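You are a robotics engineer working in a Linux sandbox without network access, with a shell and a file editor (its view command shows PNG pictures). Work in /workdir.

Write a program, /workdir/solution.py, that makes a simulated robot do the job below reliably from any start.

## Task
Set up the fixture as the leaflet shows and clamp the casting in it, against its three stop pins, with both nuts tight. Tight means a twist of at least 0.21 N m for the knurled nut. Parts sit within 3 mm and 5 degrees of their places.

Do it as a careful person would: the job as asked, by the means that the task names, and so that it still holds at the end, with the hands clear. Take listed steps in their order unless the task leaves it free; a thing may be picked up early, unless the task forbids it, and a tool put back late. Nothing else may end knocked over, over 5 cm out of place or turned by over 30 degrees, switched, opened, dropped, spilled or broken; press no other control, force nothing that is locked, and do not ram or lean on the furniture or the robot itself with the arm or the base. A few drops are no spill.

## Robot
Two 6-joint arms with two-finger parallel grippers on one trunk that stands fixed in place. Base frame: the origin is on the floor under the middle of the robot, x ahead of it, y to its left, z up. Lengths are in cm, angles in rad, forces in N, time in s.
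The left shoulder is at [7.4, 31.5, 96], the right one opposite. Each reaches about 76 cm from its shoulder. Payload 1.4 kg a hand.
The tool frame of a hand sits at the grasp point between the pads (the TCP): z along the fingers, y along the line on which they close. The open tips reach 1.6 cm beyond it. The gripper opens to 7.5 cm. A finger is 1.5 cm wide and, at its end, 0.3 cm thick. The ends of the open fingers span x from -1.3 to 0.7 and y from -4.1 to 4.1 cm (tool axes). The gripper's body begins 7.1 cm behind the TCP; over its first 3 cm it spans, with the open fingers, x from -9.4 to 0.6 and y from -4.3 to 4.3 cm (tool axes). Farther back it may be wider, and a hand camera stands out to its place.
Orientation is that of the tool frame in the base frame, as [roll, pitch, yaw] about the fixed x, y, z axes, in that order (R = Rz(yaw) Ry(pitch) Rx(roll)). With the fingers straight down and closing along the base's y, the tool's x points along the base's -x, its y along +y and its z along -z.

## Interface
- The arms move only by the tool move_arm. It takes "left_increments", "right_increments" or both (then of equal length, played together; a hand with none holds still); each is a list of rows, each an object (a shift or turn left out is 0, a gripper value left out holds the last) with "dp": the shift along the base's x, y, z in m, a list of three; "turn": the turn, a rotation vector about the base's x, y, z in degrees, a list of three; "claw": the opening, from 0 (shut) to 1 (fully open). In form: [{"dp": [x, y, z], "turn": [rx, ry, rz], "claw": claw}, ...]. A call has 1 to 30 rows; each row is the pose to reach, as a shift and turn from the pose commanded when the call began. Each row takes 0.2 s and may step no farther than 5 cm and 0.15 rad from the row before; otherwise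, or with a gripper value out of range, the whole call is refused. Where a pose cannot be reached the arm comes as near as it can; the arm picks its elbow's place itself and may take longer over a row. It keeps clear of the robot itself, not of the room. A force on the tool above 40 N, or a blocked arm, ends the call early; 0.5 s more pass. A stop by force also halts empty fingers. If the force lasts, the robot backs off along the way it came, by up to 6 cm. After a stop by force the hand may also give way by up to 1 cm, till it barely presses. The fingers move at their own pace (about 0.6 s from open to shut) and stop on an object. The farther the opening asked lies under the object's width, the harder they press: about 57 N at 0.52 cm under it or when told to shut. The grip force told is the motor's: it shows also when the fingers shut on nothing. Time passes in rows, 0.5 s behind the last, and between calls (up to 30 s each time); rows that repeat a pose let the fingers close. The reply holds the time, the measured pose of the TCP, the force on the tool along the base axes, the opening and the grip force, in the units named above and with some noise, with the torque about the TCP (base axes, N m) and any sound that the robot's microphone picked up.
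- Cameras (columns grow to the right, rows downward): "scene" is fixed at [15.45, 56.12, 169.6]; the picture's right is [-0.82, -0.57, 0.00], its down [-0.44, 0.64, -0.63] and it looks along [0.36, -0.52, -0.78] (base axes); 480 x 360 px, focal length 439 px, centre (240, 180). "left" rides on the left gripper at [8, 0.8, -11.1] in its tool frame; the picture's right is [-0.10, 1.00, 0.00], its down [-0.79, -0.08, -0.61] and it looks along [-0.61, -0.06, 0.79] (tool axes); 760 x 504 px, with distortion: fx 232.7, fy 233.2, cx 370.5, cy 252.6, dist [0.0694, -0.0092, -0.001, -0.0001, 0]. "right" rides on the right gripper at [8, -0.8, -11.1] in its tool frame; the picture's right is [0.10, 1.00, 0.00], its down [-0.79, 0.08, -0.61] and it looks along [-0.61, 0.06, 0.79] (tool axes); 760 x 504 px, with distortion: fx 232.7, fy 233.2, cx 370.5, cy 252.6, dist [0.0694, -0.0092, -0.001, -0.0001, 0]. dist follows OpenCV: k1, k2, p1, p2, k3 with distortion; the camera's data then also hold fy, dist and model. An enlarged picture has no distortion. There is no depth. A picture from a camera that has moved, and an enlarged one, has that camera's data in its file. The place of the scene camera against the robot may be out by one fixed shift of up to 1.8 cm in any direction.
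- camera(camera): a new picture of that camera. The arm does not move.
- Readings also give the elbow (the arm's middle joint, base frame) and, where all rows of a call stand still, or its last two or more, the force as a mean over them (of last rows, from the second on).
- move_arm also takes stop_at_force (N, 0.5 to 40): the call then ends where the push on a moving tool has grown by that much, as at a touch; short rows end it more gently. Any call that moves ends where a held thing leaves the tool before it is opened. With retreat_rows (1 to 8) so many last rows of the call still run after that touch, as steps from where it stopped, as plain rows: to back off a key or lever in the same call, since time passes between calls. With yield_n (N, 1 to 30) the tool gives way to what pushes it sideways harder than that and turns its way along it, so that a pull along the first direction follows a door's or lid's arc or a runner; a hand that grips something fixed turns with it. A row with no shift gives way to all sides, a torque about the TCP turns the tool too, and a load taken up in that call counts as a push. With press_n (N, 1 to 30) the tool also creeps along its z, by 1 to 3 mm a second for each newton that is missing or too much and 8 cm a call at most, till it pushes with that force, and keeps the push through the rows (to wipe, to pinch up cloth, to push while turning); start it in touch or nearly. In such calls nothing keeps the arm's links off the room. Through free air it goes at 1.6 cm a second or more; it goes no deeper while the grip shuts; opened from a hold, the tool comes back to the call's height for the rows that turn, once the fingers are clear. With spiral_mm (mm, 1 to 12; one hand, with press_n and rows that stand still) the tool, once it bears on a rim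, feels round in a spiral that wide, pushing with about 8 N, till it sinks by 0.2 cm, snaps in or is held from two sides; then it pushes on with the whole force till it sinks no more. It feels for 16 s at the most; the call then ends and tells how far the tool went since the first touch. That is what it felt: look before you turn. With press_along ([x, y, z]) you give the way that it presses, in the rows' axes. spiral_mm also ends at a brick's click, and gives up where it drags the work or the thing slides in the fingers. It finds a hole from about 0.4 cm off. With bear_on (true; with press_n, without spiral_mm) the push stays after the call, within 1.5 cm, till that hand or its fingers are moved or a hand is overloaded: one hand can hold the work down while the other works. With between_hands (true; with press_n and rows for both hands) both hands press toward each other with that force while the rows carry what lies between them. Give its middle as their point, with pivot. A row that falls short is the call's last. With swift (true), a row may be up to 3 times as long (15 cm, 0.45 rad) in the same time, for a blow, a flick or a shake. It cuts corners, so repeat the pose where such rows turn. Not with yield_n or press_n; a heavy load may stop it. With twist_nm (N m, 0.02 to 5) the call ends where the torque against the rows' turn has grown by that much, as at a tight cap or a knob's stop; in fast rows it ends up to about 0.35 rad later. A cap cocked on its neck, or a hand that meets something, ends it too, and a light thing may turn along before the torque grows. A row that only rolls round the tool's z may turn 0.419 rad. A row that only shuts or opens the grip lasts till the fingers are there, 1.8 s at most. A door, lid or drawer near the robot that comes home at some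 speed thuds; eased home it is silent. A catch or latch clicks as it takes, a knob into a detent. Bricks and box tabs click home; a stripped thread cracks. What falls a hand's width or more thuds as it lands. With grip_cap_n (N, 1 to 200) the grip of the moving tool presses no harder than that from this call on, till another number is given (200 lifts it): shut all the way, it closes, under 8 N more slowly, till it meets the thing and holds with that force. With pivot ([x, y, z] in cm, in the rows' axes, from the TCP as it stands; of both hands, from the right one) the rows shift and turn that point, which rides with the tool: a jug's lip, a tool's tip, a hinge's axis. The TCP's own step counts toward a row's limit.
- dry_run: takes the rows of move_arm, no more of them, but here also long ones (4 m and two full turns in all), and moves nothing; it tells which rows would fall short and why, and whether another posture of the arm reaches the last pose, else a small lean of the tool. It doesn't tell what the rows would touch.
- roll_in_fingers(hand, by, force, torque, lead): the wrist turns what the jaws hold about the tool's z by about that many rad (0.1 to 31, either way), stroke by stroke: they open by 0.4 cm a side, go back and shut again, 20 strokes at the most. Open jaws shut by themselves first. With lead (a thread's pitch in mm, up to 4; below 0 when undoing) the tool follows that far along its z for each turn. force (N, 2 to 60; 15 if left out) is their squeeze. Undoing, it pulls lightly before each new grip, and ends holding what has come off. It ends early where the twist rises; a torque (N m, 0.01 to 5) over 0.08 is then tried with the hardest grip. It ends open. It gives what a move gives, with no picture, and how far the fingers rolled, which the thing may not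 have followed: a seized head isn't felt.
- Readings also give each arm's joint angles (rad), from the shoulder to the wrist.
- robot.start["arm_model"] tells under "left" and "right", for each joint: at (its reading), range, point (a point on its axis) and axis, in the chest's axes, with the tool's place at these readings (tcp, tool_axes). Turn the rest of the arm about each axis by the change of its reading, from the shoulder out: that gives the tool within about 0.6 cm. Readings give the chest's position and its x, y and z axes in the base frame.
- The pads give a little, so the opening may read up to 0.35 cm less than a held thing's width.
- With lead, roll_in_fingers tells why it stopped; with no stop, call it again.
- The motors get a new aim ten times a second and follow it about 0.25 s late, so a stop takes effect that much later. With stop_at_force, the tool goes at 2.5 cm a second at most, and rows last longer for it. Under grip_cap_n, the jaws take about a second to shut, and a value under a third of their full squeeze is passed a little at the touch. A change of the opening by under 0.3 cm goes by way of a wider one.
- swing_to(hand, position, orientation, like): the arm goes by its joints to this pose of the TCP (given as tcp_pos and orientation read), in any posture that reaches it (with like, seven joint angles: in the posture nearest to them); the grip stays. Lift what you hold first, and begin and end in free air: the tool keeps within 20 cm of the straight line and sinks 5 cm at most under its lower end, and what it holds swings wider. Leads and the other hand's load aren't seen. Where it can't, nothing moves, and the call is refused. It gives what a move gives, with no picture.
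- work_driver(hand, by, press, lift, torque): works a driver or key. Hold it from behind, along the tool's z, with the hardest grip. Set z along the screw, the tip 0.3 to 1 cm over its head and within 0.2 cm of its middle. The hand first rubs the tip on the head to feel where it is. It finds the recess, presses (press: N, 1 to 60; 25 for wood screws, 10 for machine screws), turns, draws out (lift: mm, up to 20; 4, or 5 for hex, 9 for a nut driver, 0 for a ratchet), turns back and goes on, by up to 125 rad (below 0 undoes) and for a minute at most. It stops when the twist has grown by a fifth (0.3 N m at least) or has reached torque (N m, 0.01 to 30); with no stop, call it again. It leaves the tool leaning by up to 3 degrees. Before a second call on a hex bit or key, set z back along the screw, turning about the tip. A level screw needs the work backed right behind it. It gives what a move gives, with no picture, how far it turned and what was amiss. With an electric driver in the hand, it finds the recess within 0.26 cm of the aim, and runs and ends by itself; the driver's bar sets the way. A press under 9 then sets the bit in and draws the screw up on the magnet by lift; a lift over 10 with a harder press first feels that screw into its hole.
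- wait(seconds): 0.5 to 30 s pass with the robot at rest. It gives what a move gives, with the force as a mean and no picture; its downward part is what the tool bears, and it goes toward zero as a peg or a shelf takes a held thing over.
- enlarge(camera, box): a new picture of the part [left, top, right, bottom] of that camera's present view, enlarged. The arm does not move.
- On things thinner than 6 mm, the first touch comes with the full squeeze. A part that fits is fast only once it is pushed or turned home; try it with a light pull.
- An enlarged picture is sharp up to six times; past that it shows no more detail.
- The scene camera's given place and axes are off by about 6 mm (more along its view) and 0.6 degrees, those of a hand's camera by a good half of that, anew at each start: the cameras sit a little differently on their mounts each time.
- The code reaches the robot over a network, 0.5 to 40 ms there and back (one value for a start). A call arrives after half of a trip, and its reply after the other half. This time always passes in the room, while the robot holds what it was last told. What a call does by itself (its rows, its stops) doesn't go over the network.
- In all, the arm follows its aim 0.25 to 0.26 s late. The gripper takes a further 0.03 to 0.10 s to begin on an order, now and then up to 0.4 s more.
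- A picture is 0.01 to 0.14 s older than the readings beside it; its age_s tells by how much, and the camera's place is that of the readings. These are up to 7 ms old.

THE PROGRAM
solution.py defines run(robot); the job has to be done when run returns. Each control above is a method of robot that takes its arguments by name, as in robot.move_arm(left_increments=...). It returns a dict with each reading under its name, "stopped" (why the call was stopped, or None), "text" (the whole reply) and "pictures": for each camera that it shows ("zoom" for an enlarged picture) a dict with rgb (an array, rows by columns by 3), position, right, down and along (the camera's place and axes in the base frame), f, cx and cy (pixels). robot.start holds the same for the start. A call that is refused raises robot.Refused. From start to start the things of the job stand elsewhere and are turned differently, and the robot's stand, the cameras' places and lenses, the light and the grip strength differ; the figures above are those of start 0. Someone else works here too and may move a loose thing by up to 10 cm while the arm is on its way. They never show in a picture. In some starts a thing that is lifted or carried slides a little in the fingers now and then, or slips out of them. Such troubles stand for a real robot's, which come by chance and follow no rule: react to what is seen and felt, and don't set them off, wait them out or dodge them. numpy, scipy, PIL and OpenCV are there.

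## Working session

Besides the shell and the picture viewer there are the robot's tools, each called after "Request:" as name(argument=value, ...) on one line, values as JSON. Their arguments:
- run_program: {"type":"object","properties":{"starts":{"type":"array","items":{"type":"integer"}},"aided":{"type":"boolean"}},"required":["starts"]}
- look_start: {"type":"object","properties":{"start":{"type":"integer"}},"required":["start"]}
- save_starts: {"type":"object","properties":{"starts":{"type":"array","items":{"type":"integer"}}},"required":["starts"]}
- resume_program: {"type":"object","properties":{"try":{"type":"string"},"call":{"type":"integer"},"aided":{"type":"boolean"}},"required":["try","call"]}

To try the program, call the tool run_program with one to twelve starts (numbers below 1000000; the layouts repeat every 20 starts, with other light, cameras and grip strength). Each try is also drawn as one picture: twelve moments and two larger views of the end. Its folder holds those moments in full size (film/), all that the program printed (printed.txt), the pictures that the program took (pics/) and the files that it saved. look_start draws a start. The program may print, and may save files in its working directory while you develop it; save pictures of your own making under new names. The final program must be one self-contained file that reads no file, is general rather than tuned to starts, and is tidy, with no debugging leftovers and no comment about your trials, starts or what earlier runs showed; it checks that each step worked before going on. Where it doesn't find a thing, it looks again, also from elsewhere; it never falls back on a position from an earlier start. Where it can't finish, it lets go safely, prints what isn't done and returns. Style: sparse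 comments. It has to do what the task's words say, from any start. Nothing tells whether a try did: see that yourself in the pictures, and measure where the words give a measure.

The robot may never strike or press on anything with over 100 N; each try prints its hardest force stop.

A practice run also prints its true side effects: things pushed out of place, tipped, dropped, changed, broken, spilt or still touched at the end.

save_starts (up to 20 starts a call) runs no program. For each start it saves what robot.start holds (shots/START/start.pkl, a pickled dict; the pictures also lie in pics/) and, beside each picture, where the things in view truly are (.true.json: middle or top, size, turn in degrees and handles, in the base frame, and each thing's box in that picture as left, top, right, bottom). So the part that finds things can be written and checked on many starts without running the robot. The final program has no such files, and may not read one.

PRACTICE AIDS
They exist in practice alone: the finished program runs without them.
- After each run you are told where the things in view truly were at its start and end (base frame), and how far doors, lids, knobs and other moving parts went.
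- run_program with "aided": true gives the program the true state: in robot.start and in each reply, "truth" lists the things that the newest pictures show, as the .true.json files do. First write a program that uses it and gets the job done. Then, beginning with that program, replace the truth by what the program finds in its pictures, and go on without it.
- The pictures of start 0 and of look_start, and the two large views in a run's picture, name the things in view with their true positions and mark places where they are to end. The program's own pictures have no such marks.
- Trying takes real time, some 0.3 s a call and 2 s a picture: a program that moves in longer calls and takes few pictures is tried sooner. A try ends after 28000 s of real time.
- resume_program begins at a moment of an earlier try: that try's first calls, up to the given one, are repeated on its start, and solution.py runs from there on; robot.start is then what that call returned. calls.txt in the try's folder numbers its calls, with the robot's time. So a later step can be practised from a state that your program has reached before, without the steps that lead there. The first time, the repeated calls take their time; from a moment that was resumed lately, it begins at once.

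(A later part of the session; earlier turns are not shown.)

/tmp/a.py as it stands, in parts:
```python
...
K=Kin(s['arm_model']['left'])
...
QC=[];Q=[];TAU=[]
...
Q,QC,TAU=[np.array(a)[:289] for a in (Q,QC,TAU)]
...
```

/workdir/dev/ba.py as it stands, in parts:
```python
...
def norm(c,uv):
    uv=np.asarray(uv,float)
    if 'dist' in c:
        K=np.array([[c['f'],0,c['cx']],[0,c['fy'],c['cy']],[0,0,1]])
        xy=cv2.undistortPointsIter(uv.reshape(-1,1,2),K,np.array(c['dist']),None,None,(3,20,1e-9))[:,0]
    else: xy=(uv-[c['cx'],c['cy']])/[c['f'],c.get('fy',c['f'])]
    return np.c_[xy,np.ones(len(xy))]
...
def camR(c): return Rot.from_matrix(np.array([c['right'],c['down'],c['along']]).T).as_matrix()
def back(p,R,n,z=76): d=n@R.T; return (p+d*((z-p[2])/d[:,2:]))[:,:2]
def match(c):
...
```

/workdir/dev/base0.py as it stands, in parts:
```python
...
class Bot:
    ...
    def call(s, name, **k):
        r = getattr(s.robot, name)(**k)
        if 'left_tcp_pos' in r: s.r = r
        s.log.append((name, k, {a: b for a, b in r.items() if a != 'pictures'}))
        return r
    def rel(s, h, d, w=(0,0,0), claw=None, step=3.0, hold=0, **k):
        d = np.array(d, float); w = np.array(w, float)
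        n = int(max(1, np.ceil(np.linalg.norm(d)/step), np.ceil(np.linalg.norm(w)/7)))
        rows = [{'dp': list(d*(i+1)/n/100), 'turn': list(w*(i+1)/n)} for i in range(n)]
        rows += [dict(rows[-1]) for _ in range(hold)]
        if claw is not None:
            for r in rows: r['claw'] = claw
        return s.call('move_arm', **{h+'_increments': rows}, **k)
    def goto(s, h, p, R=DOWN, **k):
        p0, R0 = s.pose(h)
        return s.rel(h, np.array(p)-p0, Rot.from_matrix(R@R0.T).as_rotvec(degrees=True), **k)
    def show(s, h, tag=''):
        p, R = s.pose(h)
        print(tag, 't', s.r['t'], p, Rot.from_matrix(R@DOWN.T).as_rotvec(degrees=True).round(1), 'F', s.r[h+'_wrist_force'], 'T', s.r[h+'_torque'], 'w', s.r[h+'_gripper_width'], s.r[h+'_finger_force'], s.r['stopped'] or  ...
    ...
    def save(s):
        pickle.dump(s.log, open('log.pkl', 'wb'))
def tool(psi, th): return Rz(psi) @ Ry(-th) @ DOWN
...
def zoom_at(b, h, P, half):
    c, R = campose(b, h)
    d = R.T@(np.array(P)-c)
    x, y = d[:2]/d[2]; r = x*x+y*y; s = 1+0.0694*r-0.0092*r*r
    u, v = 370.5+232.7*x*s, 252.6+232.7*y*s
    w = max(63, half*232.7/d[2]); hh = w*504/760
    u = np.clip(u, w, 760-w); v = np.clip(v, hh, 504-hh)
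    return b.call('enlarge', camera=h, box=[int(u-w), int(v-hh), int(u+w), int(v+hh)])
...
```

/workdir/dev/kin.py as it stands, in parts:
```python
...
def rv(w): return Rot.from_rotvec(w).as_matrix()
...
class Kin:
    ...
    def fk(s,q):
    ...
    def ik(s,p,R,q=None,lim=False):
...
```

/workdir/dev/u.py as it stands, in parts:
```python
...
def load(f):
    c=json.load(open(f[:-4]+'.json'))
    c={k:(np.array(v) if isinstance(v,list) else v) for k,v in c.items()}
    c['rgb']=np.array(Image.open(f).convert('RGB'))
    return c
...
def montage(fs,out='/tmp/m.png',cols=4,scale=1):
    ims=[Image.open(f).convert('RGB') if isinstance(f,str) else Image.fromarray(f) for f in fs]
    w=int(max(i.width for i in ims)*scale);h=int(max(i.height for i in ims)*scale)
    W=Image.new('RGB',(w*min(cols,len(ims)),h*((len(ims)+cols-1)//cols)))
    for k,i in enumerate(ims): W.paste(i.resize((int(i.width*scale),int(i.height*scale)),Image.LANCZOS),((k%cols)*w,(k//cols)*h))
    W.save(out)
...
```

View /tmp/m.png

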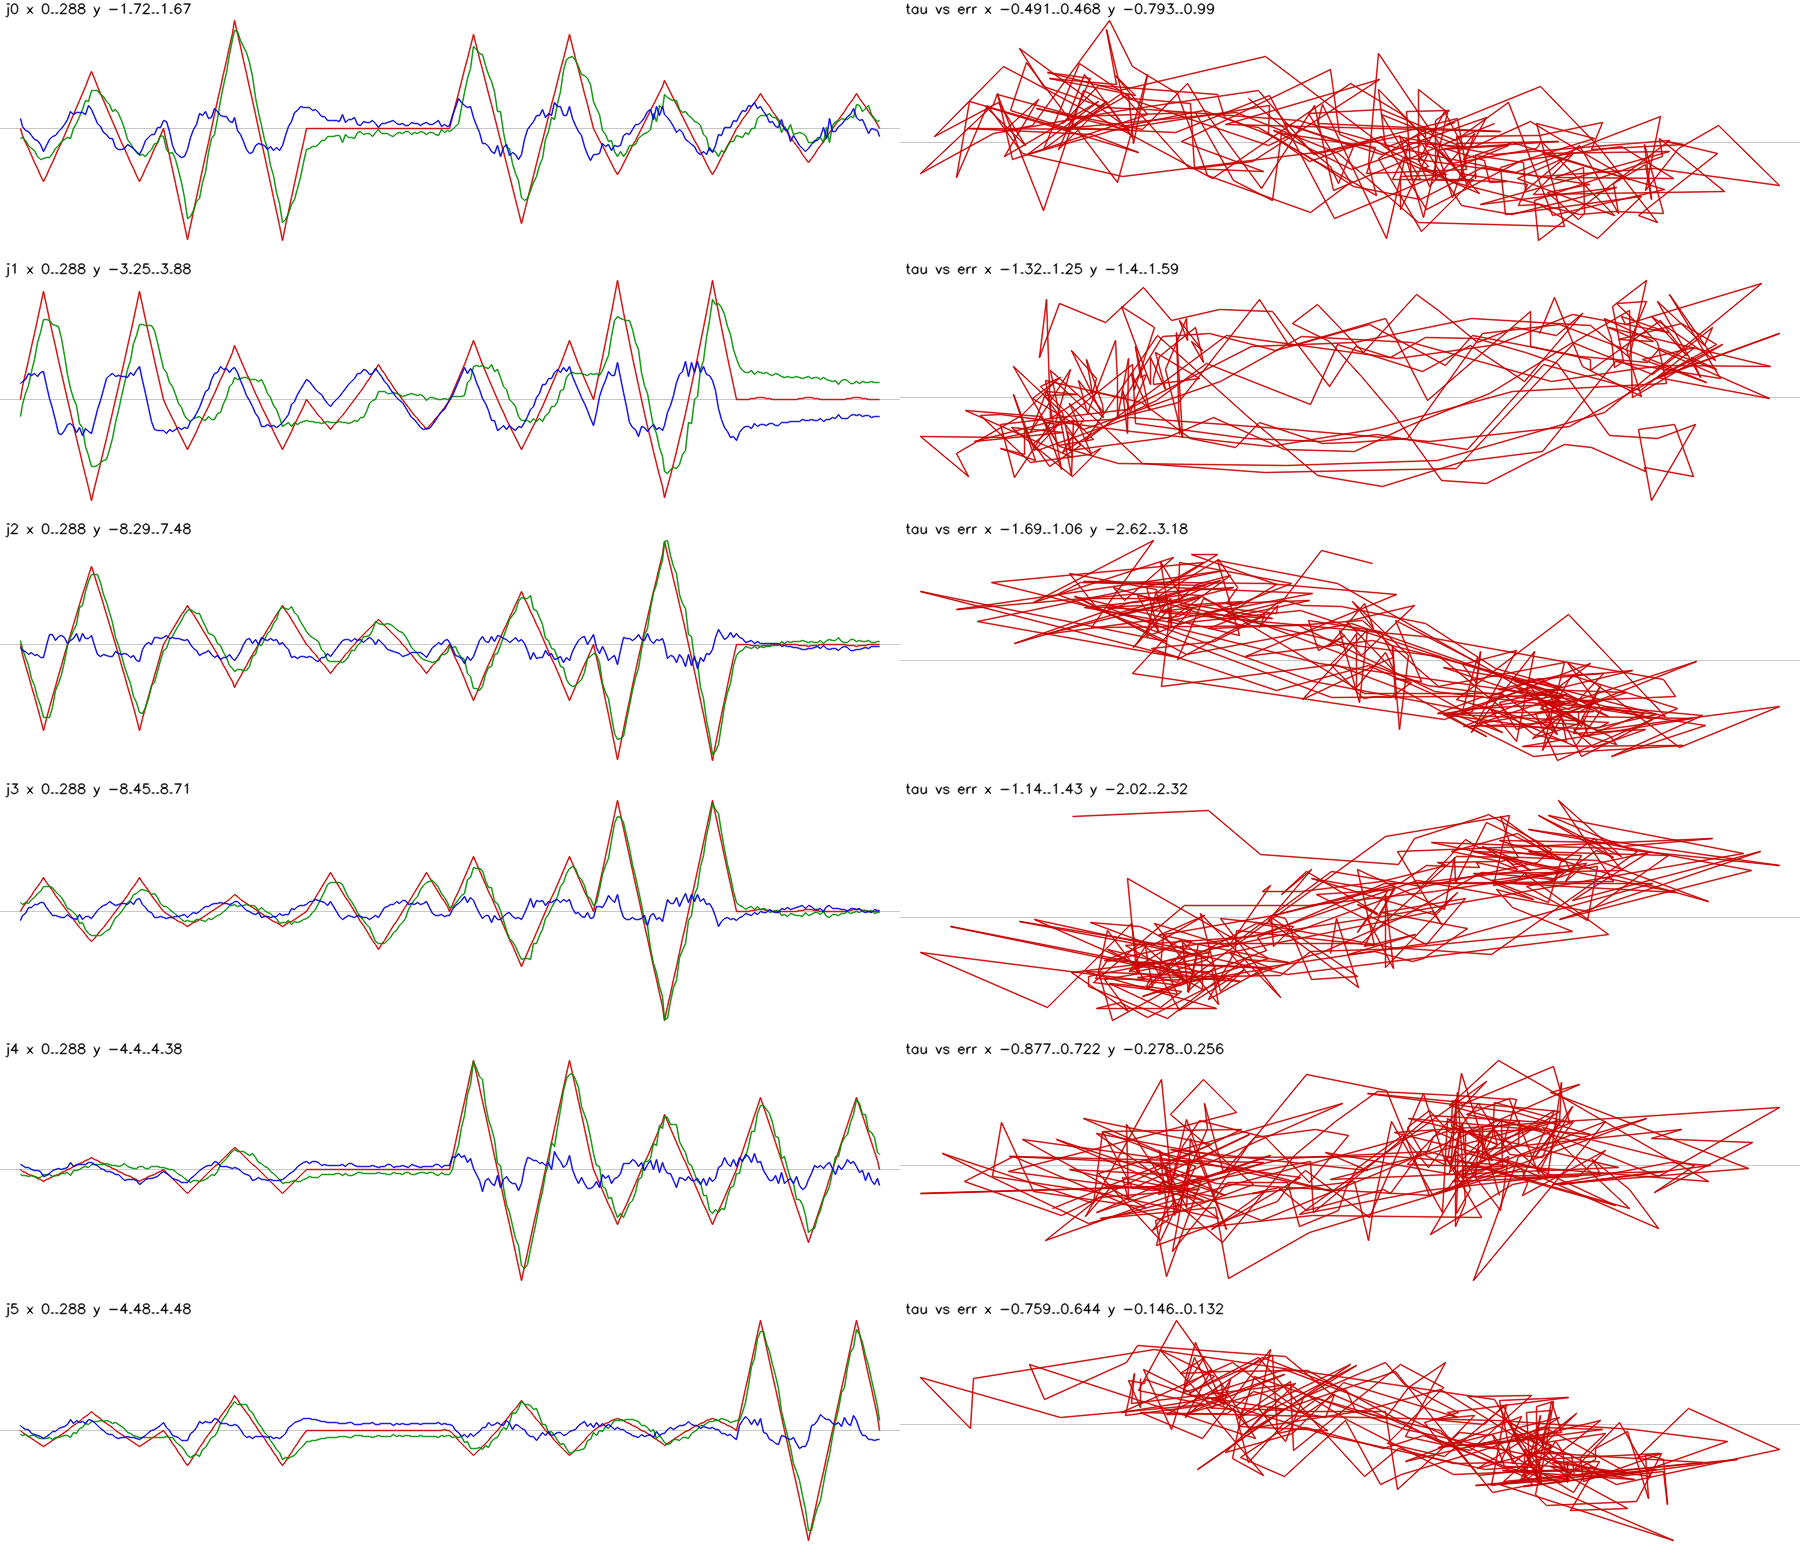

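```bash
cd /workdir; cat >> /tmp/a.py <<'EOF'
print()
np.set_printoptions(precision=2,suppress=True,linewidth=200)
M=[r for n,k,r in L if 'left_increments' in k]
for i in list(range(0,42))+list(range(96,136,2)):
    r=M[i];print(i,(K.fk(QC[i])[0]-K.fk(QC[0])[0]),np.array(r['left_tcp_pos'])-K.fk(QC[0])[0],np.degrees(QC[i]-np.array(r['left_joint angles'])[K.J]),r['left_wrist_force'])
for f in sorted(glob.glob('runs/006_start0/pics/*left.png'))[1:13]:
    c=load(f);m=ba.match(c)
    G=np.array([[9.807, 4.621], [-9.793, 4.621], [3.907, 4.621], [-3.893, 4.621], [0.002, -4.877], [5.791, 8.323], [5.778, -4.377], [-1.999, -8.154]])+[52,0]
    def res(y):
        p=c['position']+y[:3];R=Rot.from_rotvec(y[3:]).as_matrix()@ba.camR(c);rr=[]
        for j,O,I in m:
            w=c['f']/np.linalg.norm(np.r_[G[j],76]-p)*.7
            rr+=[w*(np.linalg.norm(ba.back(p,R,O)-G[j],axis=1)-1.27),w*(np.linalg.norm(ba.back(p,R,I)-G[j],axis=1)-.92)]
        return np.concatenate(rr)
    y=ba.least_squares(res,np.array([0,2,0,0,0,0.]),loss='soft_l1').x
    print(len(m),y[:3],np.degrees(y[3:]))
EOF
python3 /tmp/a.py | tail -n +8
```

```text
0 [0. 0. 0.] [-0.23  0.22  0.22] [ 0.15  0.58 -0.24 -0.6   0.21  0.17] [-7.9, 3.7, 0.0]
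1 [ 0.2  0.  -0. ] [0.   0.09 0.23] [ 0.04  0.6  -0.29 -0.4   0.16  0.08] [-7.8, 4.3, -0.9]
2 [ 0.4  0.  -0. ] [0.19 0.04 0.26] [-0.06  0.63 -0.52 -0.08  0.1  -0.  ] [-4.6, 3.2, 0.3]
3 [ 0.6  0.  -0. ] [ 0.47 -0.02  0.38] [-0.05  0.77 -0.7   0.24  0.04 -0.09] [-4.8, 1.8, 0.9]
4 [ 0.8  0.  -0. ] [ 0.74 -0.1   0.45] [-0.16  0.81 -0.66  0.46 -0.02 -0.18] [-6.1, 3.7, 0.0]
5 [ 1.  0. -0.] [ 0.88 -0.13  0.38] [-0.14  0.9  -0.92  0.62 -0.07 -0.15] [-8.1, 3.5, -1.0]
6 [ 1.2  0.  -0. ] [ 1.1  -0.16  0.35] [-0.25  0.77 -0.73  0.56 -0.13 -0.23] [-8.4, 3.2, -0.9]
7 [ 1.4  0.  -0. ] [ 1.28 -0.2   0.38] [-0.29  0.82 -0.89  0.68 -0.12 -0.32] [-5.5, 2.5, -0.4]
8 [ 1.6  0.  -0. ] [ 1.45 -0.26  0.41] [-0.39  0.99 -0.9   0.74 -0.18 -0.29] [-5.0, 1.9, 0.5]
9 [ 1.4  0.  -0. ] [ 1.45 -0.27  0.42] [-0.29  0.53 -0.21  0.39 -0.12 -0.32] [-2.6, 1.0, 0.3]
10 [ 1.2 -0.   0. ] [ 1.44 -0.27  0.43] [-0.19  0.08  0.59  0.05 -0.07 -0.23] [0.6, -0.9, 0.6]
11 [ 1. -0.  0.] [ 1.13 -0.2   0.13] [-0.14 -0.3   0.74 -0.29 -0.07 -0.15] [2.0, -1.3, 0.8]
12 [ 0.8 -0.   0. ] [ 0.67 -0.06 -0.51] [-0.16 -0.74  0.31 -0.34 -0.02 -0.06] [3.2, -1.8, 0.2]
13 [ 0.6  0.  -0. ] [ 0.52 -0.02 -0.71] [-0.05 -1.18  0.62 -0.44  0.04  0.02] [5.0, -2.1, -0.6]
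14 [ 0.4  0.  -0. ] [ 0.34  0.02 -0.73] [ 0.05 -1.21  0.63 -0.59  0.1   0.11] [5.3, -1.9, -0.6]
15 [ 0.2  0.  -0. ] [ 0.12  0.1  -0.7 ] [ 0.04 -1.    0.51 -0.4   0.16  0.2 ] [5.3, -1.6, 0.7]
16 [-0.  0. -0.] [-0.13  0.19 -0.73] [ 0.15 -0.85  0.16 -0.31  0.21  0.29] [5.0, -2.0, 0.5]
17 [-0.2  0.   0. ] [-0.28  0.25 -0.62] [ 0.26 -0.87  0.37 -0.5   0.27  0.38] [8.5, -3.4, -0.4]
18 [-0.4  0.   0. ] [-0.45  0.22 -0.61] [ 0.25 -0.88  0.46 -0.63  0.21  0.35] [7.0, -2.6, 0.7]
19 [-0.6  0.   0. ] [-0.55  0.19 -0.6 ] [ 0.3  -1.06  0.77 -0.59  0.16  0.39] [8.3, -2.7, -0.8]
20 [-0.8  0.  -0. ] [-0.84  0.23 -0.7 ] [ 0.18 -1.01  0.38 -0.43  0.22  0.36] [8.1, -2.7, -0.7]
21 [-1.  0. -0.] [-0.96  0.2  -0.68] [ 0.29 -1.19  0.67 -0.49  0.16  0.34] [4.6, -1.8, 0.3]
22 [-1.2  0.  -0. ] [-1.2   0.18 -0.63] [ 0.23 -1.02  0.56 -0.49  0.17  0.38] [5.1, -1.9, -0.4]
23 [-1.4  0.  -0. ] [-1.37  0.28 -0.72] [ 0.34 -1.07  0.55 -0.48  0.23  0.47] [5.1, -1.9, 1.1]
24 [-1.6  0.  -0. ] [-1.56  0.22 -0.67] [ 0.22 -1.18  0.71 -0.53  0.17  0.33] [4.4, -2.2, -0.2]
25 [-1.4  0.  -0. ] [-1.56  0.22 -0.69] [ 0.11 -0.79  0.04 -0.25  0.11  0.24] [2.3, -0.7, -0.1]
26 [-1.2  0.  -0. ] [-1.55  0.22 -0.7 ] [-0.   -0.39 -0.64  0.03  0.05  0.15] [-2.9, 2.7, -0.6]
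27 [-1.  0. -0.] [-1.3   0.16 -0.49] [ 0.    0.01 -0.93  0.32 -0.01  0.05] [-2.1, 1.0, -1.0]
28 [-0.8  0.  -0. ] [-0.93 -0.   -0.04] [-0.11  0.3  -0.59  0.38 -0.07 -0.04] [-5.8, 3.3, -0.9]
29 [-0.6  0.  -0. ] [-0.72 -0.03  0.22] [-0.1   0.71 -0.9   0.56 -0.13 -0.13] [-5.3, 2.6, -0.8]
30 [-0.4  0.  -0. ] [-0.47 -0.11  0.33] [-0.1   0.72 -0.75  0.68 -0.19 -0.22] [-4.9, 2.1, -0.1]
31 [-0.2  0.  -0. ] [-0.3  -0.1   0.36] [-0.2   0.74 -0.72  0.59 -0.13 -0.2 ] [-6.4, 2.3, -1.9]
32 [-0.  0. -0.] [-0.07 -0.24  0.45] [-0.31  0.75 -0.59  0.49 -0.19 -0.4 ] [-5.3, 1.7, -1.5]
33 [ 0.2  0.  -0. ] [ 0.09 -0.26  0.4 ] [-0.36  0.77 -0.69  0.63 -0.25 -0.37] [-4.7, 2.0, -0.1]
34 [ 0.4  0.  -0. ] [ 0.31 -0.23  0.37] [-0.35  0.74 -0.64  0.55 -0.3  -0.35] [-5.1, 2.1, 0.2]
35 [ 0.6  0.  -0. ] [ 0.54 -0.19  0.38] [-0.34  0.77 -0.7   0.65 -0.36 -0.38] [-6.2, 1.9, -0.4]
36 [ 0.8  0.  -0. ] [ 0.72 -0.13  0.32] [-0.27  0.81 -0.78  0.69 -0.42 -0.35] [-8.0, 3.8, -0.5]
37 [ 1.  0. -0.] [ 0.9  -0.15  0.36] [-0.37  0.9  -0.92  0.74 -0.41 -0.32] [-4.7, 1.6, -0.6]
38 [ 1.2  0.  -0. ] [ 1.09 -0.17  0.34] [-0.36  0.89 -0.9   0.73 -0.47 -0.35] [-6.4, 2.2, -0.3]
39 [ 1.4  0.  -0. ] [ 1.24 -0.19  0.33] [-0.35  0.93 -1.12  0.91 -0.53 -0.32] [-5.5, 3.7, -0.8]
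40 [ 1.6  0.  -0. ] [ 1.45 -0.21  0.4 ] [-0.39  0.99 -1.01  0.86 -0.47 -0.4 ] [-5.6, 1.9, -0.4]
41 [ 1.4  0.  -0. ] [ 1.45 -0.22  0.44] [-0.29  0.59 -0.32  0.51 -0.53 -0.32] [2.7, -1.8, 0.2]
96 [-0.  0. -0.] [-0.02  0.28  0.14] [ 0.26  0.64 -1.05  0.72  0.27  0.4 ] [-6.9, 4.5, -0.7]
98 [-0.   0.   0.4] [0.   0.23 0.37] [ 0.26  0.38 -0.97  0.84  0.27  0.4 ] [-3.0, 2.2, -1.2]
100 [-0.   0.   0.8] [-0.13  0.26  0.43] [ 0.26  0.13 -1.19  0.92  0.21  0.4 ] [-6.0, 3.1, -1.2]
102 [-0.   0.   1.2] [-0.11  0.21  0.75] [ 0.15  0.01 -0.98  0.76  0.21  0.29] [-0.8, 0.8, -1.1]
104 [-0.   0.   1.6] [-0.09  0.15  1.03] [ 0.15 -0.21 -0.73  0.73  0.21  0.29] [-2.9, 2.1, -1.4]
106 [ 0.  -0.   1.2] [-0.09  0.14  1.02] [ 0.15  0.01 -0.18 -0.04  0.21  0.29] [-0.5, 1.0, -0.4]
108 [ 0.  -0.   0.8] [0.01 0.18 1.07] [ 0.15  0.25  0.24 -0.57  0.21  0.29] [4.9, -2.4, 1.4]
110 [-0.   0.   0.4] [0.15 0.02 1.  ] [ 0.03  0.38  0.52 -0.47  0.21  0.29] [1.7, -0.5, 1.5]
112 [-0.  0. -0.] [0.2  0.03 0.8 ] [ 0.15  0.75  0.33 -0.31  0.21  0.29] [5.0, -1.8, 0.5]
114 [-0.   0.  -0.4] [ 0.17 -0.05  0.51] [ 0.03  0.85  0.41 -0.42  0.21  0.17] [1.1, -1.0, 1.7]
116 [-0.   0.  -0.8] [ 0.17 -0.02  0.17] [ 0.03  0.9   0.35 -0.59  0.1   0.17] [0.5, -0.6, 0.7]
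118 [-0.   0.  -1.2] [ 0.21 -0.   -0.27] [ 0.03  0.79  0.51 -0.52  0.21  0.17] [1.8, -0.2, 2.5]
120 [-0.   0.  -1.6] [ 0.17 -0.08 -0.67] [ 0.03  0.92  0.24 -0.33  0.1   0.17] [1.4, -0.4, 0.9]
122 [-0.   0.  -1.2] [ 0.19 -0.04 -0.67] [ 0.03  0.62 -0.18  0.39  0.1   0.17] [-2.6, 1.4, -0.3]
124 [-0.   0.  -0.8] [ 0.05  0.04 -0.68] [ 0.03  0.33 -0.45  0.61  0.21  0.17] [-3.3, 2.6, -0.7]
126 [-0.   0.  -0.4] [ 0.02  0.05 -0.56] [ 0.03  0.05 -0.51  0.55  0.1   0.17] [-2.8, 2.2, -0.5]
128 [-0.  0. -0.] [-0.1   0.09 -0.46] [ 0.03 -0.11 -0.76  0.78  0.1   0.17] [0.3, 0.0, -0.4]
130 [-0.   0.   0.4] [-0.18  0.12 -0.31] [ 0.03 -0.48 -0.74  0.67  0.1   0.17] [-2.2, 1.7, -1.9]
132 [-0.   0.   0.8] [-0.13  0.1  -0.02] [ 0.03 -0.61 -0.45  0.51  0.21  0.29] [-1.8, 1.4, -2.6]
134 [-0.   0.   1.2] [-0.18  0.12  0.13] [ 0.03 -0.84 -0.58  0.65  0.1   0.17] [-1.5, 0.7, -2.2]
7 [-0.11  2.4   0.07] [-0.02 -0.79 -1.79]
6 [-0.2   2.2   0.08] [ 0.04 -0.94 -1.98]
6 [-0.1   2.45  0.08] [ 0.05 -0.9  -1.74]
7 [-0.2   2.21  0.07] [ 0.01 -0.81 -1.95]
7 [-0.09  2.45  0.11] [ 0.01 -0.92 -1.79]
7 [-0.11  2.35  0.03] [-0.01 -0.77 -1.82]
7 [-0.19  2.25  0.03] [ 0.1  -1.   -2.04]
7 [-0.11  2.38  0.12] [-0.1  -0.74 -1.73]
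7 [-0.14  2.42  0.04] [ 0.12 -0.79 -1.81]
7 [-0.16  2.22  0.09] [-0.13 -0.93 -1.96]
7 [-0.16  2.16  0.07] [-0.01 -1.04 -1.9 ]
6 [-0.2   2.41  0.05] [ 0.01 -0.72 -1.8 ]
```

```bash
cd /workdir; mkdir -p src; cat > src/a_base.py <<'EOF'
"""Sets up the casting fixture as its leaflet shows and clamps the casting in it.

Lengths are in cm. The world frame is the fixture plate's: its origin lies in the middle of the
plate's face, z points up and x runs from the near stud to the far one.
"""
import itertools

import cv2
import numpy as np
from scipy.spatial.transform import Rotation

X, Y, Z = np.eye(3)


class Trouble(Exception):
    """A step did not work out."""


def vec(*values):
    return np.array(values, float)


def unit(v):
    return v / (np.linalg.norm(v, axis=-1, keepdims=True) + 1e-12)


def norm(v):
    return float(np.linalg.norm(v))


def rot(w):
    return cv2.Rodrigues(np.array(w, float))[0]


def rotvec(matrix):
    return Rotation.from_matrix(matrix).as_rotvec()


def yawed(degrees):
    return rot(Z * np.radians(degrees))


def wrap(degrees):
    return (degrees + 180.0) % 360.0 - 180.0


def bearing(v):
    return float(np.degrees(np.arctan2(v[1], v[0])))


class Pose:
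    def __init__(self, p=(0, 0, 0), R=np.eye(3)):
        self.p, self.R = np.array(p, float), R

    def __call__(self, points):
        return np.asarray(points, float) @ self.R.T + self.p

    def __mul__(self, other):
        return Pose(self(other.p), self.R @ other.R)

    def inverse(self):
        return Pose(-self.p @ self.R, self.R.T)

    def moved(self, shift, turn=(0, 0, 0)):
        return Pose(self.p + shift, rot(turn) @ self.R)

    def to(self, other):
        """The shift and turn that lead from this pose to the other."""
        return np.r_[other.p - self.p, rotvec(other.R @ self.R.T)]

    def turned_about(self, point, turn):
        return Pose(point + rot(turn) @ (self.p - point), rot(turn) @ self.R)

    @property
    def yaw(self):
        return bearing(self.R[:, 0])

    @property
    def lean(self):
        return float(np.degrees(np.arccos(np.clip(self.R[2, 2], -1, 1))))
EOF
cat > src/c_vision.py <<'EOF'
# ---------------------------------------------------------------- pictures

class View:
    """A picture with the pose of its camera (x right, y down, z along)."""

    def __init__(self, picture, pose):
        self.pose = pose
        self.rgb = picture['rgb']
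        self.f = vec(picture['f'], picture.get('fy', picture['f']))
        self.centre = vec(picture['cx'], picture['cy'])
        self.dist = picture.get('dist')
        self.size = vec(*self.rgb.shape[1::-1])
        self.tone = cv2.GaussianBlur(np.log(self.rgb.astype(np.float32) + 40), (0, 0), 0.7)
        self.covered = np.zeros(self.rgb.shape[:2], np.uint8)

    def project(self, points, pose=None):
        pose = pose or self.pose
        local = (points - pose.p) @ pose.R
        xy = local[..., :2] / np.maximum(local[..., 2:], 0.05)
        if self.dist is not None:
            k1, k2, p1, p2 = self.dist[:4]
            x, y = xy[..., 0], xy[..., 1]
            r = np.minimum(x * x + y * y, 4.5)
            s = 1 + k1 * r + k2 * r * r
            xy = np.stack([x * s + 2 * p1 * x * y + p2 * (r + 2 * x * x),
                           y * s + 2 * p2 * x * y + p1 * (r + 2 * y * y)], -1)
        return xy * self.f + self.centre

    def rays(self, pixels):
        xy = (np.asarray(pixels, float).reshape(-1, 2) - self.centre) / self.f
        if self.dist is not None:
            xy = cv2.undistortPointsIter(xy[:, None], np.eye(3), np.array(self.dist, float),
                                         None, None, (3, 20, 1e-9))[:, 0]
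        return np.c_[xy, np.ones(len(xy))] @ self.pose.R.T

    def on_plane(self, pixels, height):
        rays = self.rays(pixels)
        return self.pose.p + rays * (height - self.pose.p[2]) / np.minimum(rays[:, 2:], -1e-3)

    def scale(self, point):
        """Pixels per cm at a point."""
        return self.f[0] / max((point - self.pose.p) @ self.pose.R[:, 2], 1.0)

    def shows(self, pixels):
        inside = ((pixels > 2) & (pixels < self.size - 3)).all(-1)
        at = np.clip(pixels, 0, self.size - 1).astype(int)
        return inside & (self.covered[at[..., 1], at[..., 0]] == 0)

    def cover(self, points):
        hull = cv2.convexHull(np.clip(self.project(points), -8000, 8000).astype(np.int32))
        cv2.fillConvexPoly(self.covered, hull, 1)

    def colour(self, points):
        pixels = self.project(points)
        pixels = pixels[self.shows(pixels)]
        return np.median(sample(self.rgb, pixels[None])[0], 0) if len(pixels) else None


def sample(image, pixels):
    return cv2.remap(image, pixels.astype(np.float32), None, cv2.INTER_LINEAR,
                     borderMode=cv2.BORDER_REPLICATE)


def edge_field(tone, blur, floor=0.012):
    """Edge directions as doubled angles, of length near 1 on an edge of any contrast."""
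    gx, gy = (cv2.Sobel(tone, cv2.CV_32F, a, b) / 8 for a, b in ((1, 0), (0, 1)))
    xx, yy, xy = (gx * gx).mean(2), (gy * gy).mean(2), (gx * gy).mean(2)
    field = np.dstack([xx - yy, 2 * xy]) / (xx + yy + floor ** 2)[..., None]
    return cv2.GaussianBlur(field, (0, 0), blur)


def doubled(normals):
    return np.stack([normals[..., 0] ** 2 - normals[..., 1] ** 2,
                     2 * normals[..., 0] * normals[..., 1]], -1)


def image_normals(view, points, tangents, camera=None):
    pixels = view.project(points, camera)
    along = unit(view.project(points + 0.01 * tangents, camera) - pixels)
    return pixels, along[..., ::-1] * vec(-1, 1)


def edge_offsets(view, pixels, normals, reach):
    """How far along each normal the likeliest edge lies, and how strong it is."""
    steps = np.arange(-np.ceil(reach) - 1, np.ceil(reach) + 1.1, 0.5)
    line = pixels[:, None] + normals[:, None] * steps[:, None]
    side = normals[:, None, ::-1] * vec(-1, 1)
    profile = sum(sample(view.tone, line + k * side) for k in (-1.2, 0, 1.2)) / 3
    slope = np.sqrt(((profile[:, 2:] - profile[:, :-2]) ** 2).mean(2))
    before, here, after = slope[:, :-2], slope[:, 1:-1], slope[:, 2:]
    steps = steps[2:-2]
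    merit = np.sqrt(here) * ((here >= before) & (here > after)) * np.exp(-0.7 * (steps / reach) ** 2)
    rows, best = np.arange(len(pixels)), merit.argmax(1)
    a, b, c = before[rows, best], here[rows, best], after[rows, best]
    offsets = steps[best] + np.clip(0.25 * (a - c) / np.minimum(a - 2 * b + c, -1e-9), -0.25, 0.25)
    return offsets, b * (merit[rows, best] > 0)


class Fit:
    def __init__(self, values, spread, support, count):
        self.values, self.spread, self.support, self.count = values, spread, support, count


def fit_edges(view, model, sigma, reaches, start=None):
    """Finds the values for which a model's edges lie on the picture's.

    model(values, frozen) gives the edge points, their tangents, the camera's pose and what it
    needs to give the same points again for values nearby. The values' prior is 0 +- sigma.
    """
    sigma = np.asarray(sigma, float)
    values = np.zeros(len(sigma)) if start is None else np.array(start, float)
    spread, support, count = np.diag(sigma ** 2), 0.0, 0
    for reach in reaches:
        points, tangents, camera, frozen = model(values, None)
        pixels, normals = image_normals(view, points, tangents, camera)
        keep = view.shows(pixels)
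        if keep.sum() < 12:
            return Fit(values, np.diag(sigma ** 2), 0.0, 0)
        pixels, normals = pixels[keep], normals[keep]
        offsets, strength = edge_offsets(view, pixels, normals, reach)
        slopes = []
        for step in np.diag(sigma * 1e-3):
            points, _, camera, _ = model(values + step, frozen)
            slopes.append(((view.project(points[keep], camera) - pixels) * normals).sum(1) * 1e3)
        slopes = np.array(slopes).T
        trust = np.clip((strength - 0.004) / 0.02, 0, 1)
        change, noise = np.zeros(len(sigma)), max(reach / 4, 0.5)
        for width in (4, 2, 1, 1):
            miss = offsets - slopes @ change
            weight = trust / (1 + (miss / (width * noise)) ** 2) ** 2 / (3 * noise) ** 2
            normal = slopes.T @ (slopes * weight[:, None]) + np.eye(len(sigma))
            change = np.linalg.solve(normal, slopes.T @ (weight * offsets) - values / sigma)
        values = values + change * sigma
        spread = np.linalg.inv(normal) * np.outer(sigma, sigma)
        agree = (np.abs(offsets - slopes @ change) < max(1.0, reach / 2.5)) & (strength > 0.009)
        support, count = float(agree.mean()), int(agree.sum())
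    return Fit(values, spread, support, count)
EOF
python3 - <<'EOF'
import sys; sys.path.insert(0,'dev')
from u import *
ims=[]
for h in ('left','right'):
  for i in range(10):
    s=pickle.load(open(f'shots/{i}/start.pkl','rb'));c=s['pictures'][h]
    ims.append(cv2.resize(c['rgb'][200:260,280:460],None,fx=2,fy=2,interpolation=cv2.INTER_CUBIC))
    from scipy.spatial.transform import Rotation as Rot
    R=Rot.from_euler('xyz',s[h+'_orientation']).as_matrix()
    if i<4: print((R.T@(c['position']-s[h+'_tcp_pos'])).round(2),(R.T@np.array([c['right'],c['down'],c['along']]).T).T.round(4).tolist(),c['cx'],c['cy'],c['dist'])
montage(ims,cols=5)
EOF
```

```text
[  8.02   0.73 -11.11] [[-0.0977, 0.9952, -0.0004], [-0.7861, -0.0773, -0.6132], [-0.6104, -0.0595, 0.79]] 370.5 252.6 [ 0.0694 -0.0092 -0.001  -0.0001  0.    ]
[  7.99   0.83 -11.1 ] [[-0.0985, 0.9951, -0.0012], [-0.7861, -0.0786, -0.613], [-0.6102, -0.0593, 0.7901]] 370.5 252.6 [ 0.0694 -0.0092 -0.001  -0.0001  0.    ]
[  8.09   0.75 -11.09] [[-0.097, 0.9953, 0.0001], [-0.786, -0.0765, -0.6134], [-0.6105, -0.0595, 0.7897]] 370.5 252.6 [ 0.0694 -0.0092 -0.001  -0.0001  0.    ]
[  8.02   0.83 -11.09] [[-0.0987, 0.9951, -0.0001], [-0.7869, -0.078, -0.6122], [-0.6091, -0.0604, 0.7908]] 370.5 252.6 [ 0.0694 -0.0092 -0.001  -0.0001  0.    ]
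[  8.1   -0.89 -11.05] [[0.0976, 0.9952, 0.0003], [-0.7867, 0.0774, -0.6125], [-0.6095, 0.0596, 0.7905]] 370.5 252.6 [ 0.0694 -0.0092 -0.001  -0.0001  0.    ]
[  7.95  -0.88 -11.06] [[0.0969, 0.9953, -0.0013], [-0.7863, 0.0757, -0.6131], [-0.6101, 0.0602, 0.79]] 370.5 252.6 [ 0.0694 -0.0092 -0.001  -0.0001  0.    ]
[  8.08  -0.74 -11.08] [[0.0987, 0.9951, 0.0003], [-0.7861, 0.0782, -0.6131], [-0.6101, 0.0603, 0.79]] 370.5 252.6 [ 0.0694 -0.0092 -0.001  -0.0001  0.    ]
[  7.94  -0.81 -11.07] [[0.0964, 0.9954, -0.0], [-0.7872, 0.0763, -0.612], [-0.6092, 0.0591, 0.7909]] 370.5 252.6 [ 0.0694 -0.0092 -0.001  -0.0001  0.    ]
```

View /tmp/m.png

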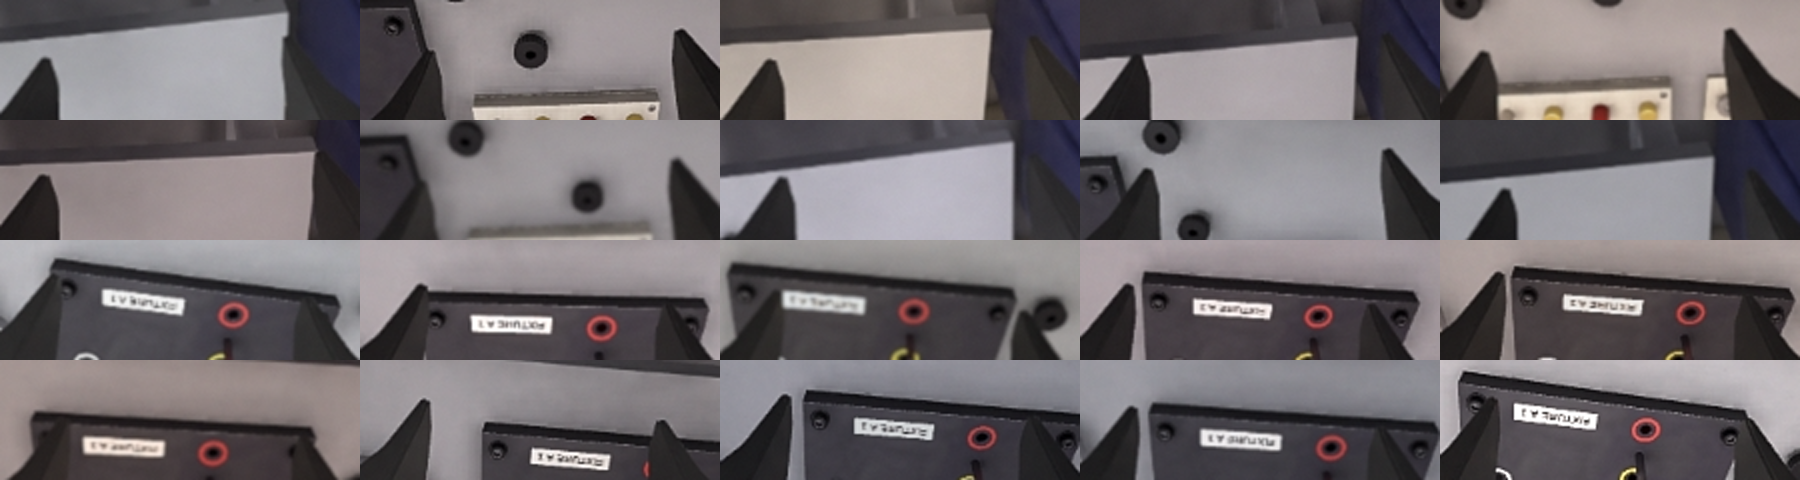

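```bash
cd /workdir; cat dev/base0.py > solution.py; cat >> solution.py <<'EOF'
def run(robot):
    b = Bot(robot)
    b.goto('right', [50,-30,92], tool(0,35)); b.goto('left', [50,25,92], tool(0,35))
    for h in ('left','right'):
        for claw in (1,0.5,0.2):
            b.rel(h,[0,0,0],claw=claw,hold=2); b.show(h)
            b.call('enlarge',camera=h,box=[250,200,490,360])
            if claw==1: b.call('camera',camera=h)
    # the hands seen from the side
    b.goto('left', [42,12,92], tool(0,15), claw=.3)
    b.goto('right', [40,-22,94], tool(85,50), claw=1); b.show('left'); b.show('right')
    b.call('camera',camera='right')
    zoom_at(b,'right',(38,12,101),19)
    b.goto('left', [40,30,92], tool(0,15))
    b.goto('right', [58,-31,84], tool(0,30), claw=0)
    b.goto('right', [58,-31,77], tool(0,30))
    for sg,n in ((-1,22),(1,14)):
        for i in range(n):
            b.rel('right',[0,0,sg*0.3],hold=2)
            if i in (0,n-1): b.call('camera',camera='right')
    b.save()
EOF
```

```text
(no output)
```

Request:
run_program(starts=[0], aided=true)

```text
start 0: the program ran to its end; ended at 67 s after 63 calls; force stops 0; side effects: none; picture: runs/007_start0/film.png
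truly, at the start (base frame, cm): rest pad middle [53.3, 31.7, 76.0], turned -90.0 degrees; rest pad middle [53.3, 22.7, 76.0], turned -90.0 degrees; rest pad middle [58.7, 27.2, 76.0], turned -90.0 degrees; stop pin middle [58.7, 31.7, 77.3], turned -90.0 degrees; stop pin middle [58.8, 18.3, 77.3], turned -90.0 degrees; stop pin middle [53.3, 18.3, 77.3], turned -90.0 degrees; heel post middle [53.3, 27.2, 77.1], turned -90.0 degrees; heel post middle [58.7, 22.8, 77.1], turned -90.0 degrees; master casting middle [46.4, -25.6, 76.3], turned -85.0 degrees; strap clamp middle [56.1, -38.3, 76.2], turned -96.0 degrees; thick washer middle [53.4, 39.5, 76.1], turned -90.0 degrees; strap clamp middle [55.5, -43.6, 76.2], turned -93.0 degrees; thick washer middle [58.6, 39.5, 76.1], turned -90.0 degrees; knurled nut middle [44.8, 31.2, 74.9], turned -106.0 degrees; knurled nut middle [40.6, 16.6, 74.9], turned -86.0 degrees
truly, at the end (base frame, cm): rest pad middle [53.3, 31.7, 76.0], turned -90.0 degrees; rest pad middle [53.3, 22.7, 76.0], turned -90.0 degrees; rest pad middle [58.7, 27.2, 76.0], turned -90.0 degrees; stop pin middle [58.7, 31.7, 77.3], turned -90.0 degrees; stop pin middle [58.8, 18.3, 77.3], turned -90.0 degrees; stop pin middle [53.3, 18.3, 77.3], turned -90.0 degrees; heel post middle [53.3, 27.2, 77.1], turned -90.0 degrees; heel post middle [58.7, 22.8, 77.1], turned -90.0 degrees; master casting middle [46.4, -25.6, 76.3], turned -85.0 degrees; strap clamp middle [56.1, -38.3, 76.2], turned -96.0 degrees; thick washer middle [53.4, 39.5, 76.1], turned -90.0 degrees; strap clamp middle [55.5, -43.6, 76.2], turned -93.0 degrees; thick washer middle [58.6, 39.5, 76.1], turned -90.0 degrees; knurled nut middle [44.8, 31.2, 74.9], turned -106.0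 degrees; knurled nut middle [40.6, 16.6, 74.9], turned -86.0 degrees; leaflet middle [81.2, -5.2, 87.3], turned -84.0 degrees
 t 7.7 [49.54 25.19 91.89] [ -0.2 -34.3  -0.4] F [-3.9, 1.2, -1.1] T [0.04, 0.08, -0.04] w 7.5 0.0 
 t 9.1 [49.62 25.17 91.92] [ -0.3 -34.5  -0.1] F [-1.7, 0.9, -0.6] T [0.01, 0.02, -0.07] w 3.82 0.0 
 t 10.5 [49.63 25.14 91.93] [ -0.2 -34.5  -0.2] F [-3.3, 0.2, -0.5] T [-0.01, 0.04, -0.02] w 1.47 0.0 
 t 11.8 [ 49.85 -29.95  92.4 ] [ -0.4 -35.5   0.1] F [-1.2, 0.5, 1.1] T [-0.02, 0.01, -0.03] w 7.47 0.1 
 t 13.2 [ 49.86 -29.97  92.4 ] [ -0.2 -35.5   0. ] F [-0.7, 0.2, 1.4] T [-0.03, 0.07, -0.03] w 3.79 0.1 
 t 14.6 [ 49.84 -30.    92.18] [ -0.3 -35.2  -0. ] F [-2.2, 0.5, -0.8] T [0.0, -0.03, -0.05] w 1.5 0.1 
 t 19.6 [42.37 12.07 92.23] [  0.2 -15.6   0.1] F [-3.9, 1.3, -1.1] T [0.01, -0.02, -0.01] w 2.3 0.0 
 t 19.6 [ 39.96 -22.31  93.8 ] [ 36.2 -39.8  78.9] F [-5.3, 1.0, -1.5] T [-0.09, 0.01, -0.01] w 7.47 0.0
```

```bash
cd /workdir; ls runs/007_start0/pics/*.png | xargs -n1 basename | tr '\n' ' '; cat > /tmp/a.py <<'EOF'
import sys; sys.path.insert(0,'dev')
from u import *
from kin import *
np.set_printoptions(precision=2,suppress=True,linewidth=200)
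s=pickle.load(open('shots/0/start.pkl','rb'))
K=Kin(s['arm_model']['right'])
L=pickle.load(open('runs/007_start0/log.pkl','rb'))
p=np.array(s['right_tcp_pos']);R=Rot.from_euler('xyz',s['right_orientation']).as_matrix()
out=[]
for n,k,r in L:
    if 'right_increments' in k:
        w=k['right_increments'][-1];p=p+100*np.array(w['dp']);R=rv(np.radians(w['turn']))@R
        q=np.array(r['right_joint angles'])[K.J];qc=K.ik(p,R,q)[0];J=K.fk(q)[2]
        out.append(f"{p} {np.array(r['right_tcp_pos'])} {np.degrees(qc-q)[1:4]} {r.get('right_mean force')} {r['right_torque']} {r['stopped'] or ''}")
print();print('\n'.join(out[-37::2]));print(J[:3].round(1))
fs=sorted(glob.glob('runs/007_start0/pics/*.png'))
montage([fs[i] for i in (3,6,7,8,11,12)],cols=2,scale=1.2)
EOF
python3 /tmp/a.py
```

```text
000_left.png 000_right.png 000_scene.png 005_zoom.png 006_left.png 008_zoom.png 010_zoom.png 013_zoom.png 014_right.png 016_zoom.png 018_zoom.png 022_right.png 023_zoom.png 029_right.png 055_right.png 057_right.png 074_right.png 
[ 58.03 -30.87  76.66] [ 58.28 -30.98  77.82] [ 1.31  0.17 -0.75] None [0.03, 0.05, 0.04] 
[ 58.03 -30.87  76.06] [ 58.1  -30.95  76.75] [ 0.94 -0.09 -0.45] [-2.23, 0.03, 1.67] [0.02, 0.07, 0.02] 
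[ 58.03 -30.87  75.46] [ 58.27 -30.96  76.34] [ 1.05  0.06 -0.43] [-0.31, -0.18, 1.83] [0.04, 0.06, 0.07] 
[ 58.03 -30.87  74.86] [ 58.27 -30.92  75.75] [ 1.12  0.07 -0.39] [0.56, -0.21, 1.69] [-0.01, 0.05, 0.07] 
[ 58.03 -30.87  74.26] [ 58.25 -30.95  75.69] [ 1.78  0.16 -1.25] [-3.11, -0.24, 5.08] [0.02, 0.09, 0.05] 
[ 58.03 -30.87  73.66] [ 58.25 -30.95  75.65] [ 2.45  0.22 -2.04] [-4.99, -0.18, 7.78] [0.04, 0.1, 0.03] 
[ 58.03 -30.87  73.06] [ 58.25 -30.96  75.57] [ 3.2   0.24 -2.88] [-7.63, -0.02, 10.69] [0.03, 0.09, 0.03] 
[ 58.03 -30.87  72.46] [ 58.26 -30.95  75.54] [ 3.9   0.35 -3.69] [-11.48, -0.21, 12.97] [0.01, 0.01, 0.06] 
[ 58.03 -30.87  71.86] [ 58.26 -30.94  75.5 ] [ 4.63  0.48 -4.65] [-13.21, -0.14, 16.22] [0.04, 0.03, 0.06] 
[ 58.03 -30.87  71.26] [ 58.28 -30.97  75.46] [ 5.37  0.63 -5.66] [-12.93, -0.14, 18.7] [0.01, 0.09, 0.06] 
[ 58.03 -30.87  70.66] [ 58.29 -30.98  75.42] [ 6.06  0.81 -6.71] [-15.81, 0.02, 21.53] [0.02, 0.08, 0.05] 
[ 58.03 -30.87  70.06] [ 58.28 -30.98  75.38] [ 6.83  0.68 -7.45] [-16.88, 0.08, 24.05] [-0.03, 0.12, 0.0] 
[ 58.03 -30.87  70.66] [ 58.28 -30.94  75.42] [ 5.95  0.93 -6.88] [-14.37, -0.08, 21.13] [0.04, 0.1, 0.07] 
[ 58.03 -30.87  71.26] [ 58.29 -30.94  75.45] [ 5.19  1.04 -6.12] [-12.21, -0.32, 19.54] [0.06, 0.08, 0.04] 
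[ 58.03 -30.87  71.86] [ 58.27 -30.93  75.51] [ 4.34  1.11 -5.46] [-8.63, -0.06, 16.82] [0.03, 0.14, 0.03] 
[ 58.03 -30.87  72.46] [ 58.27 -30.93  75.56] [ 3.62  1.15 -4.66] [-5.62, -0.13, 14.03] [0.03, 0.11, 0.06] 
[ 58.03 -30.87  73.06] [ 58.27 -30.95  75.6 ] [ 2.85  1.16 -3.85] [-1.66, -0.15, 11.51] [0.02, 0.21, 0.02] 
[ 58.03 -30.87  73.66] [ 58.3  -30.95  75.65] [ 2.05  1.14 -3.02] [-0.99, -0.21, 8.39] [0.03, 0.19, 0.04] 
[ 58.03 -30.87  74.26] [ 58.3  -30.93  75.69] [ 1.38  1.08 -2.29] [-0.15, -0.25, 6.15] [-0.01, 0.06, 0.03] 
[[  0.9 -20.3 -36.4 -23.1  -0.3   0. ]
 [ 52.3   0.3   0.6   0.4 -16.6   4.4]
 [ -0.  -50.3 -29.4  -8.    0.   -0. ]]
```

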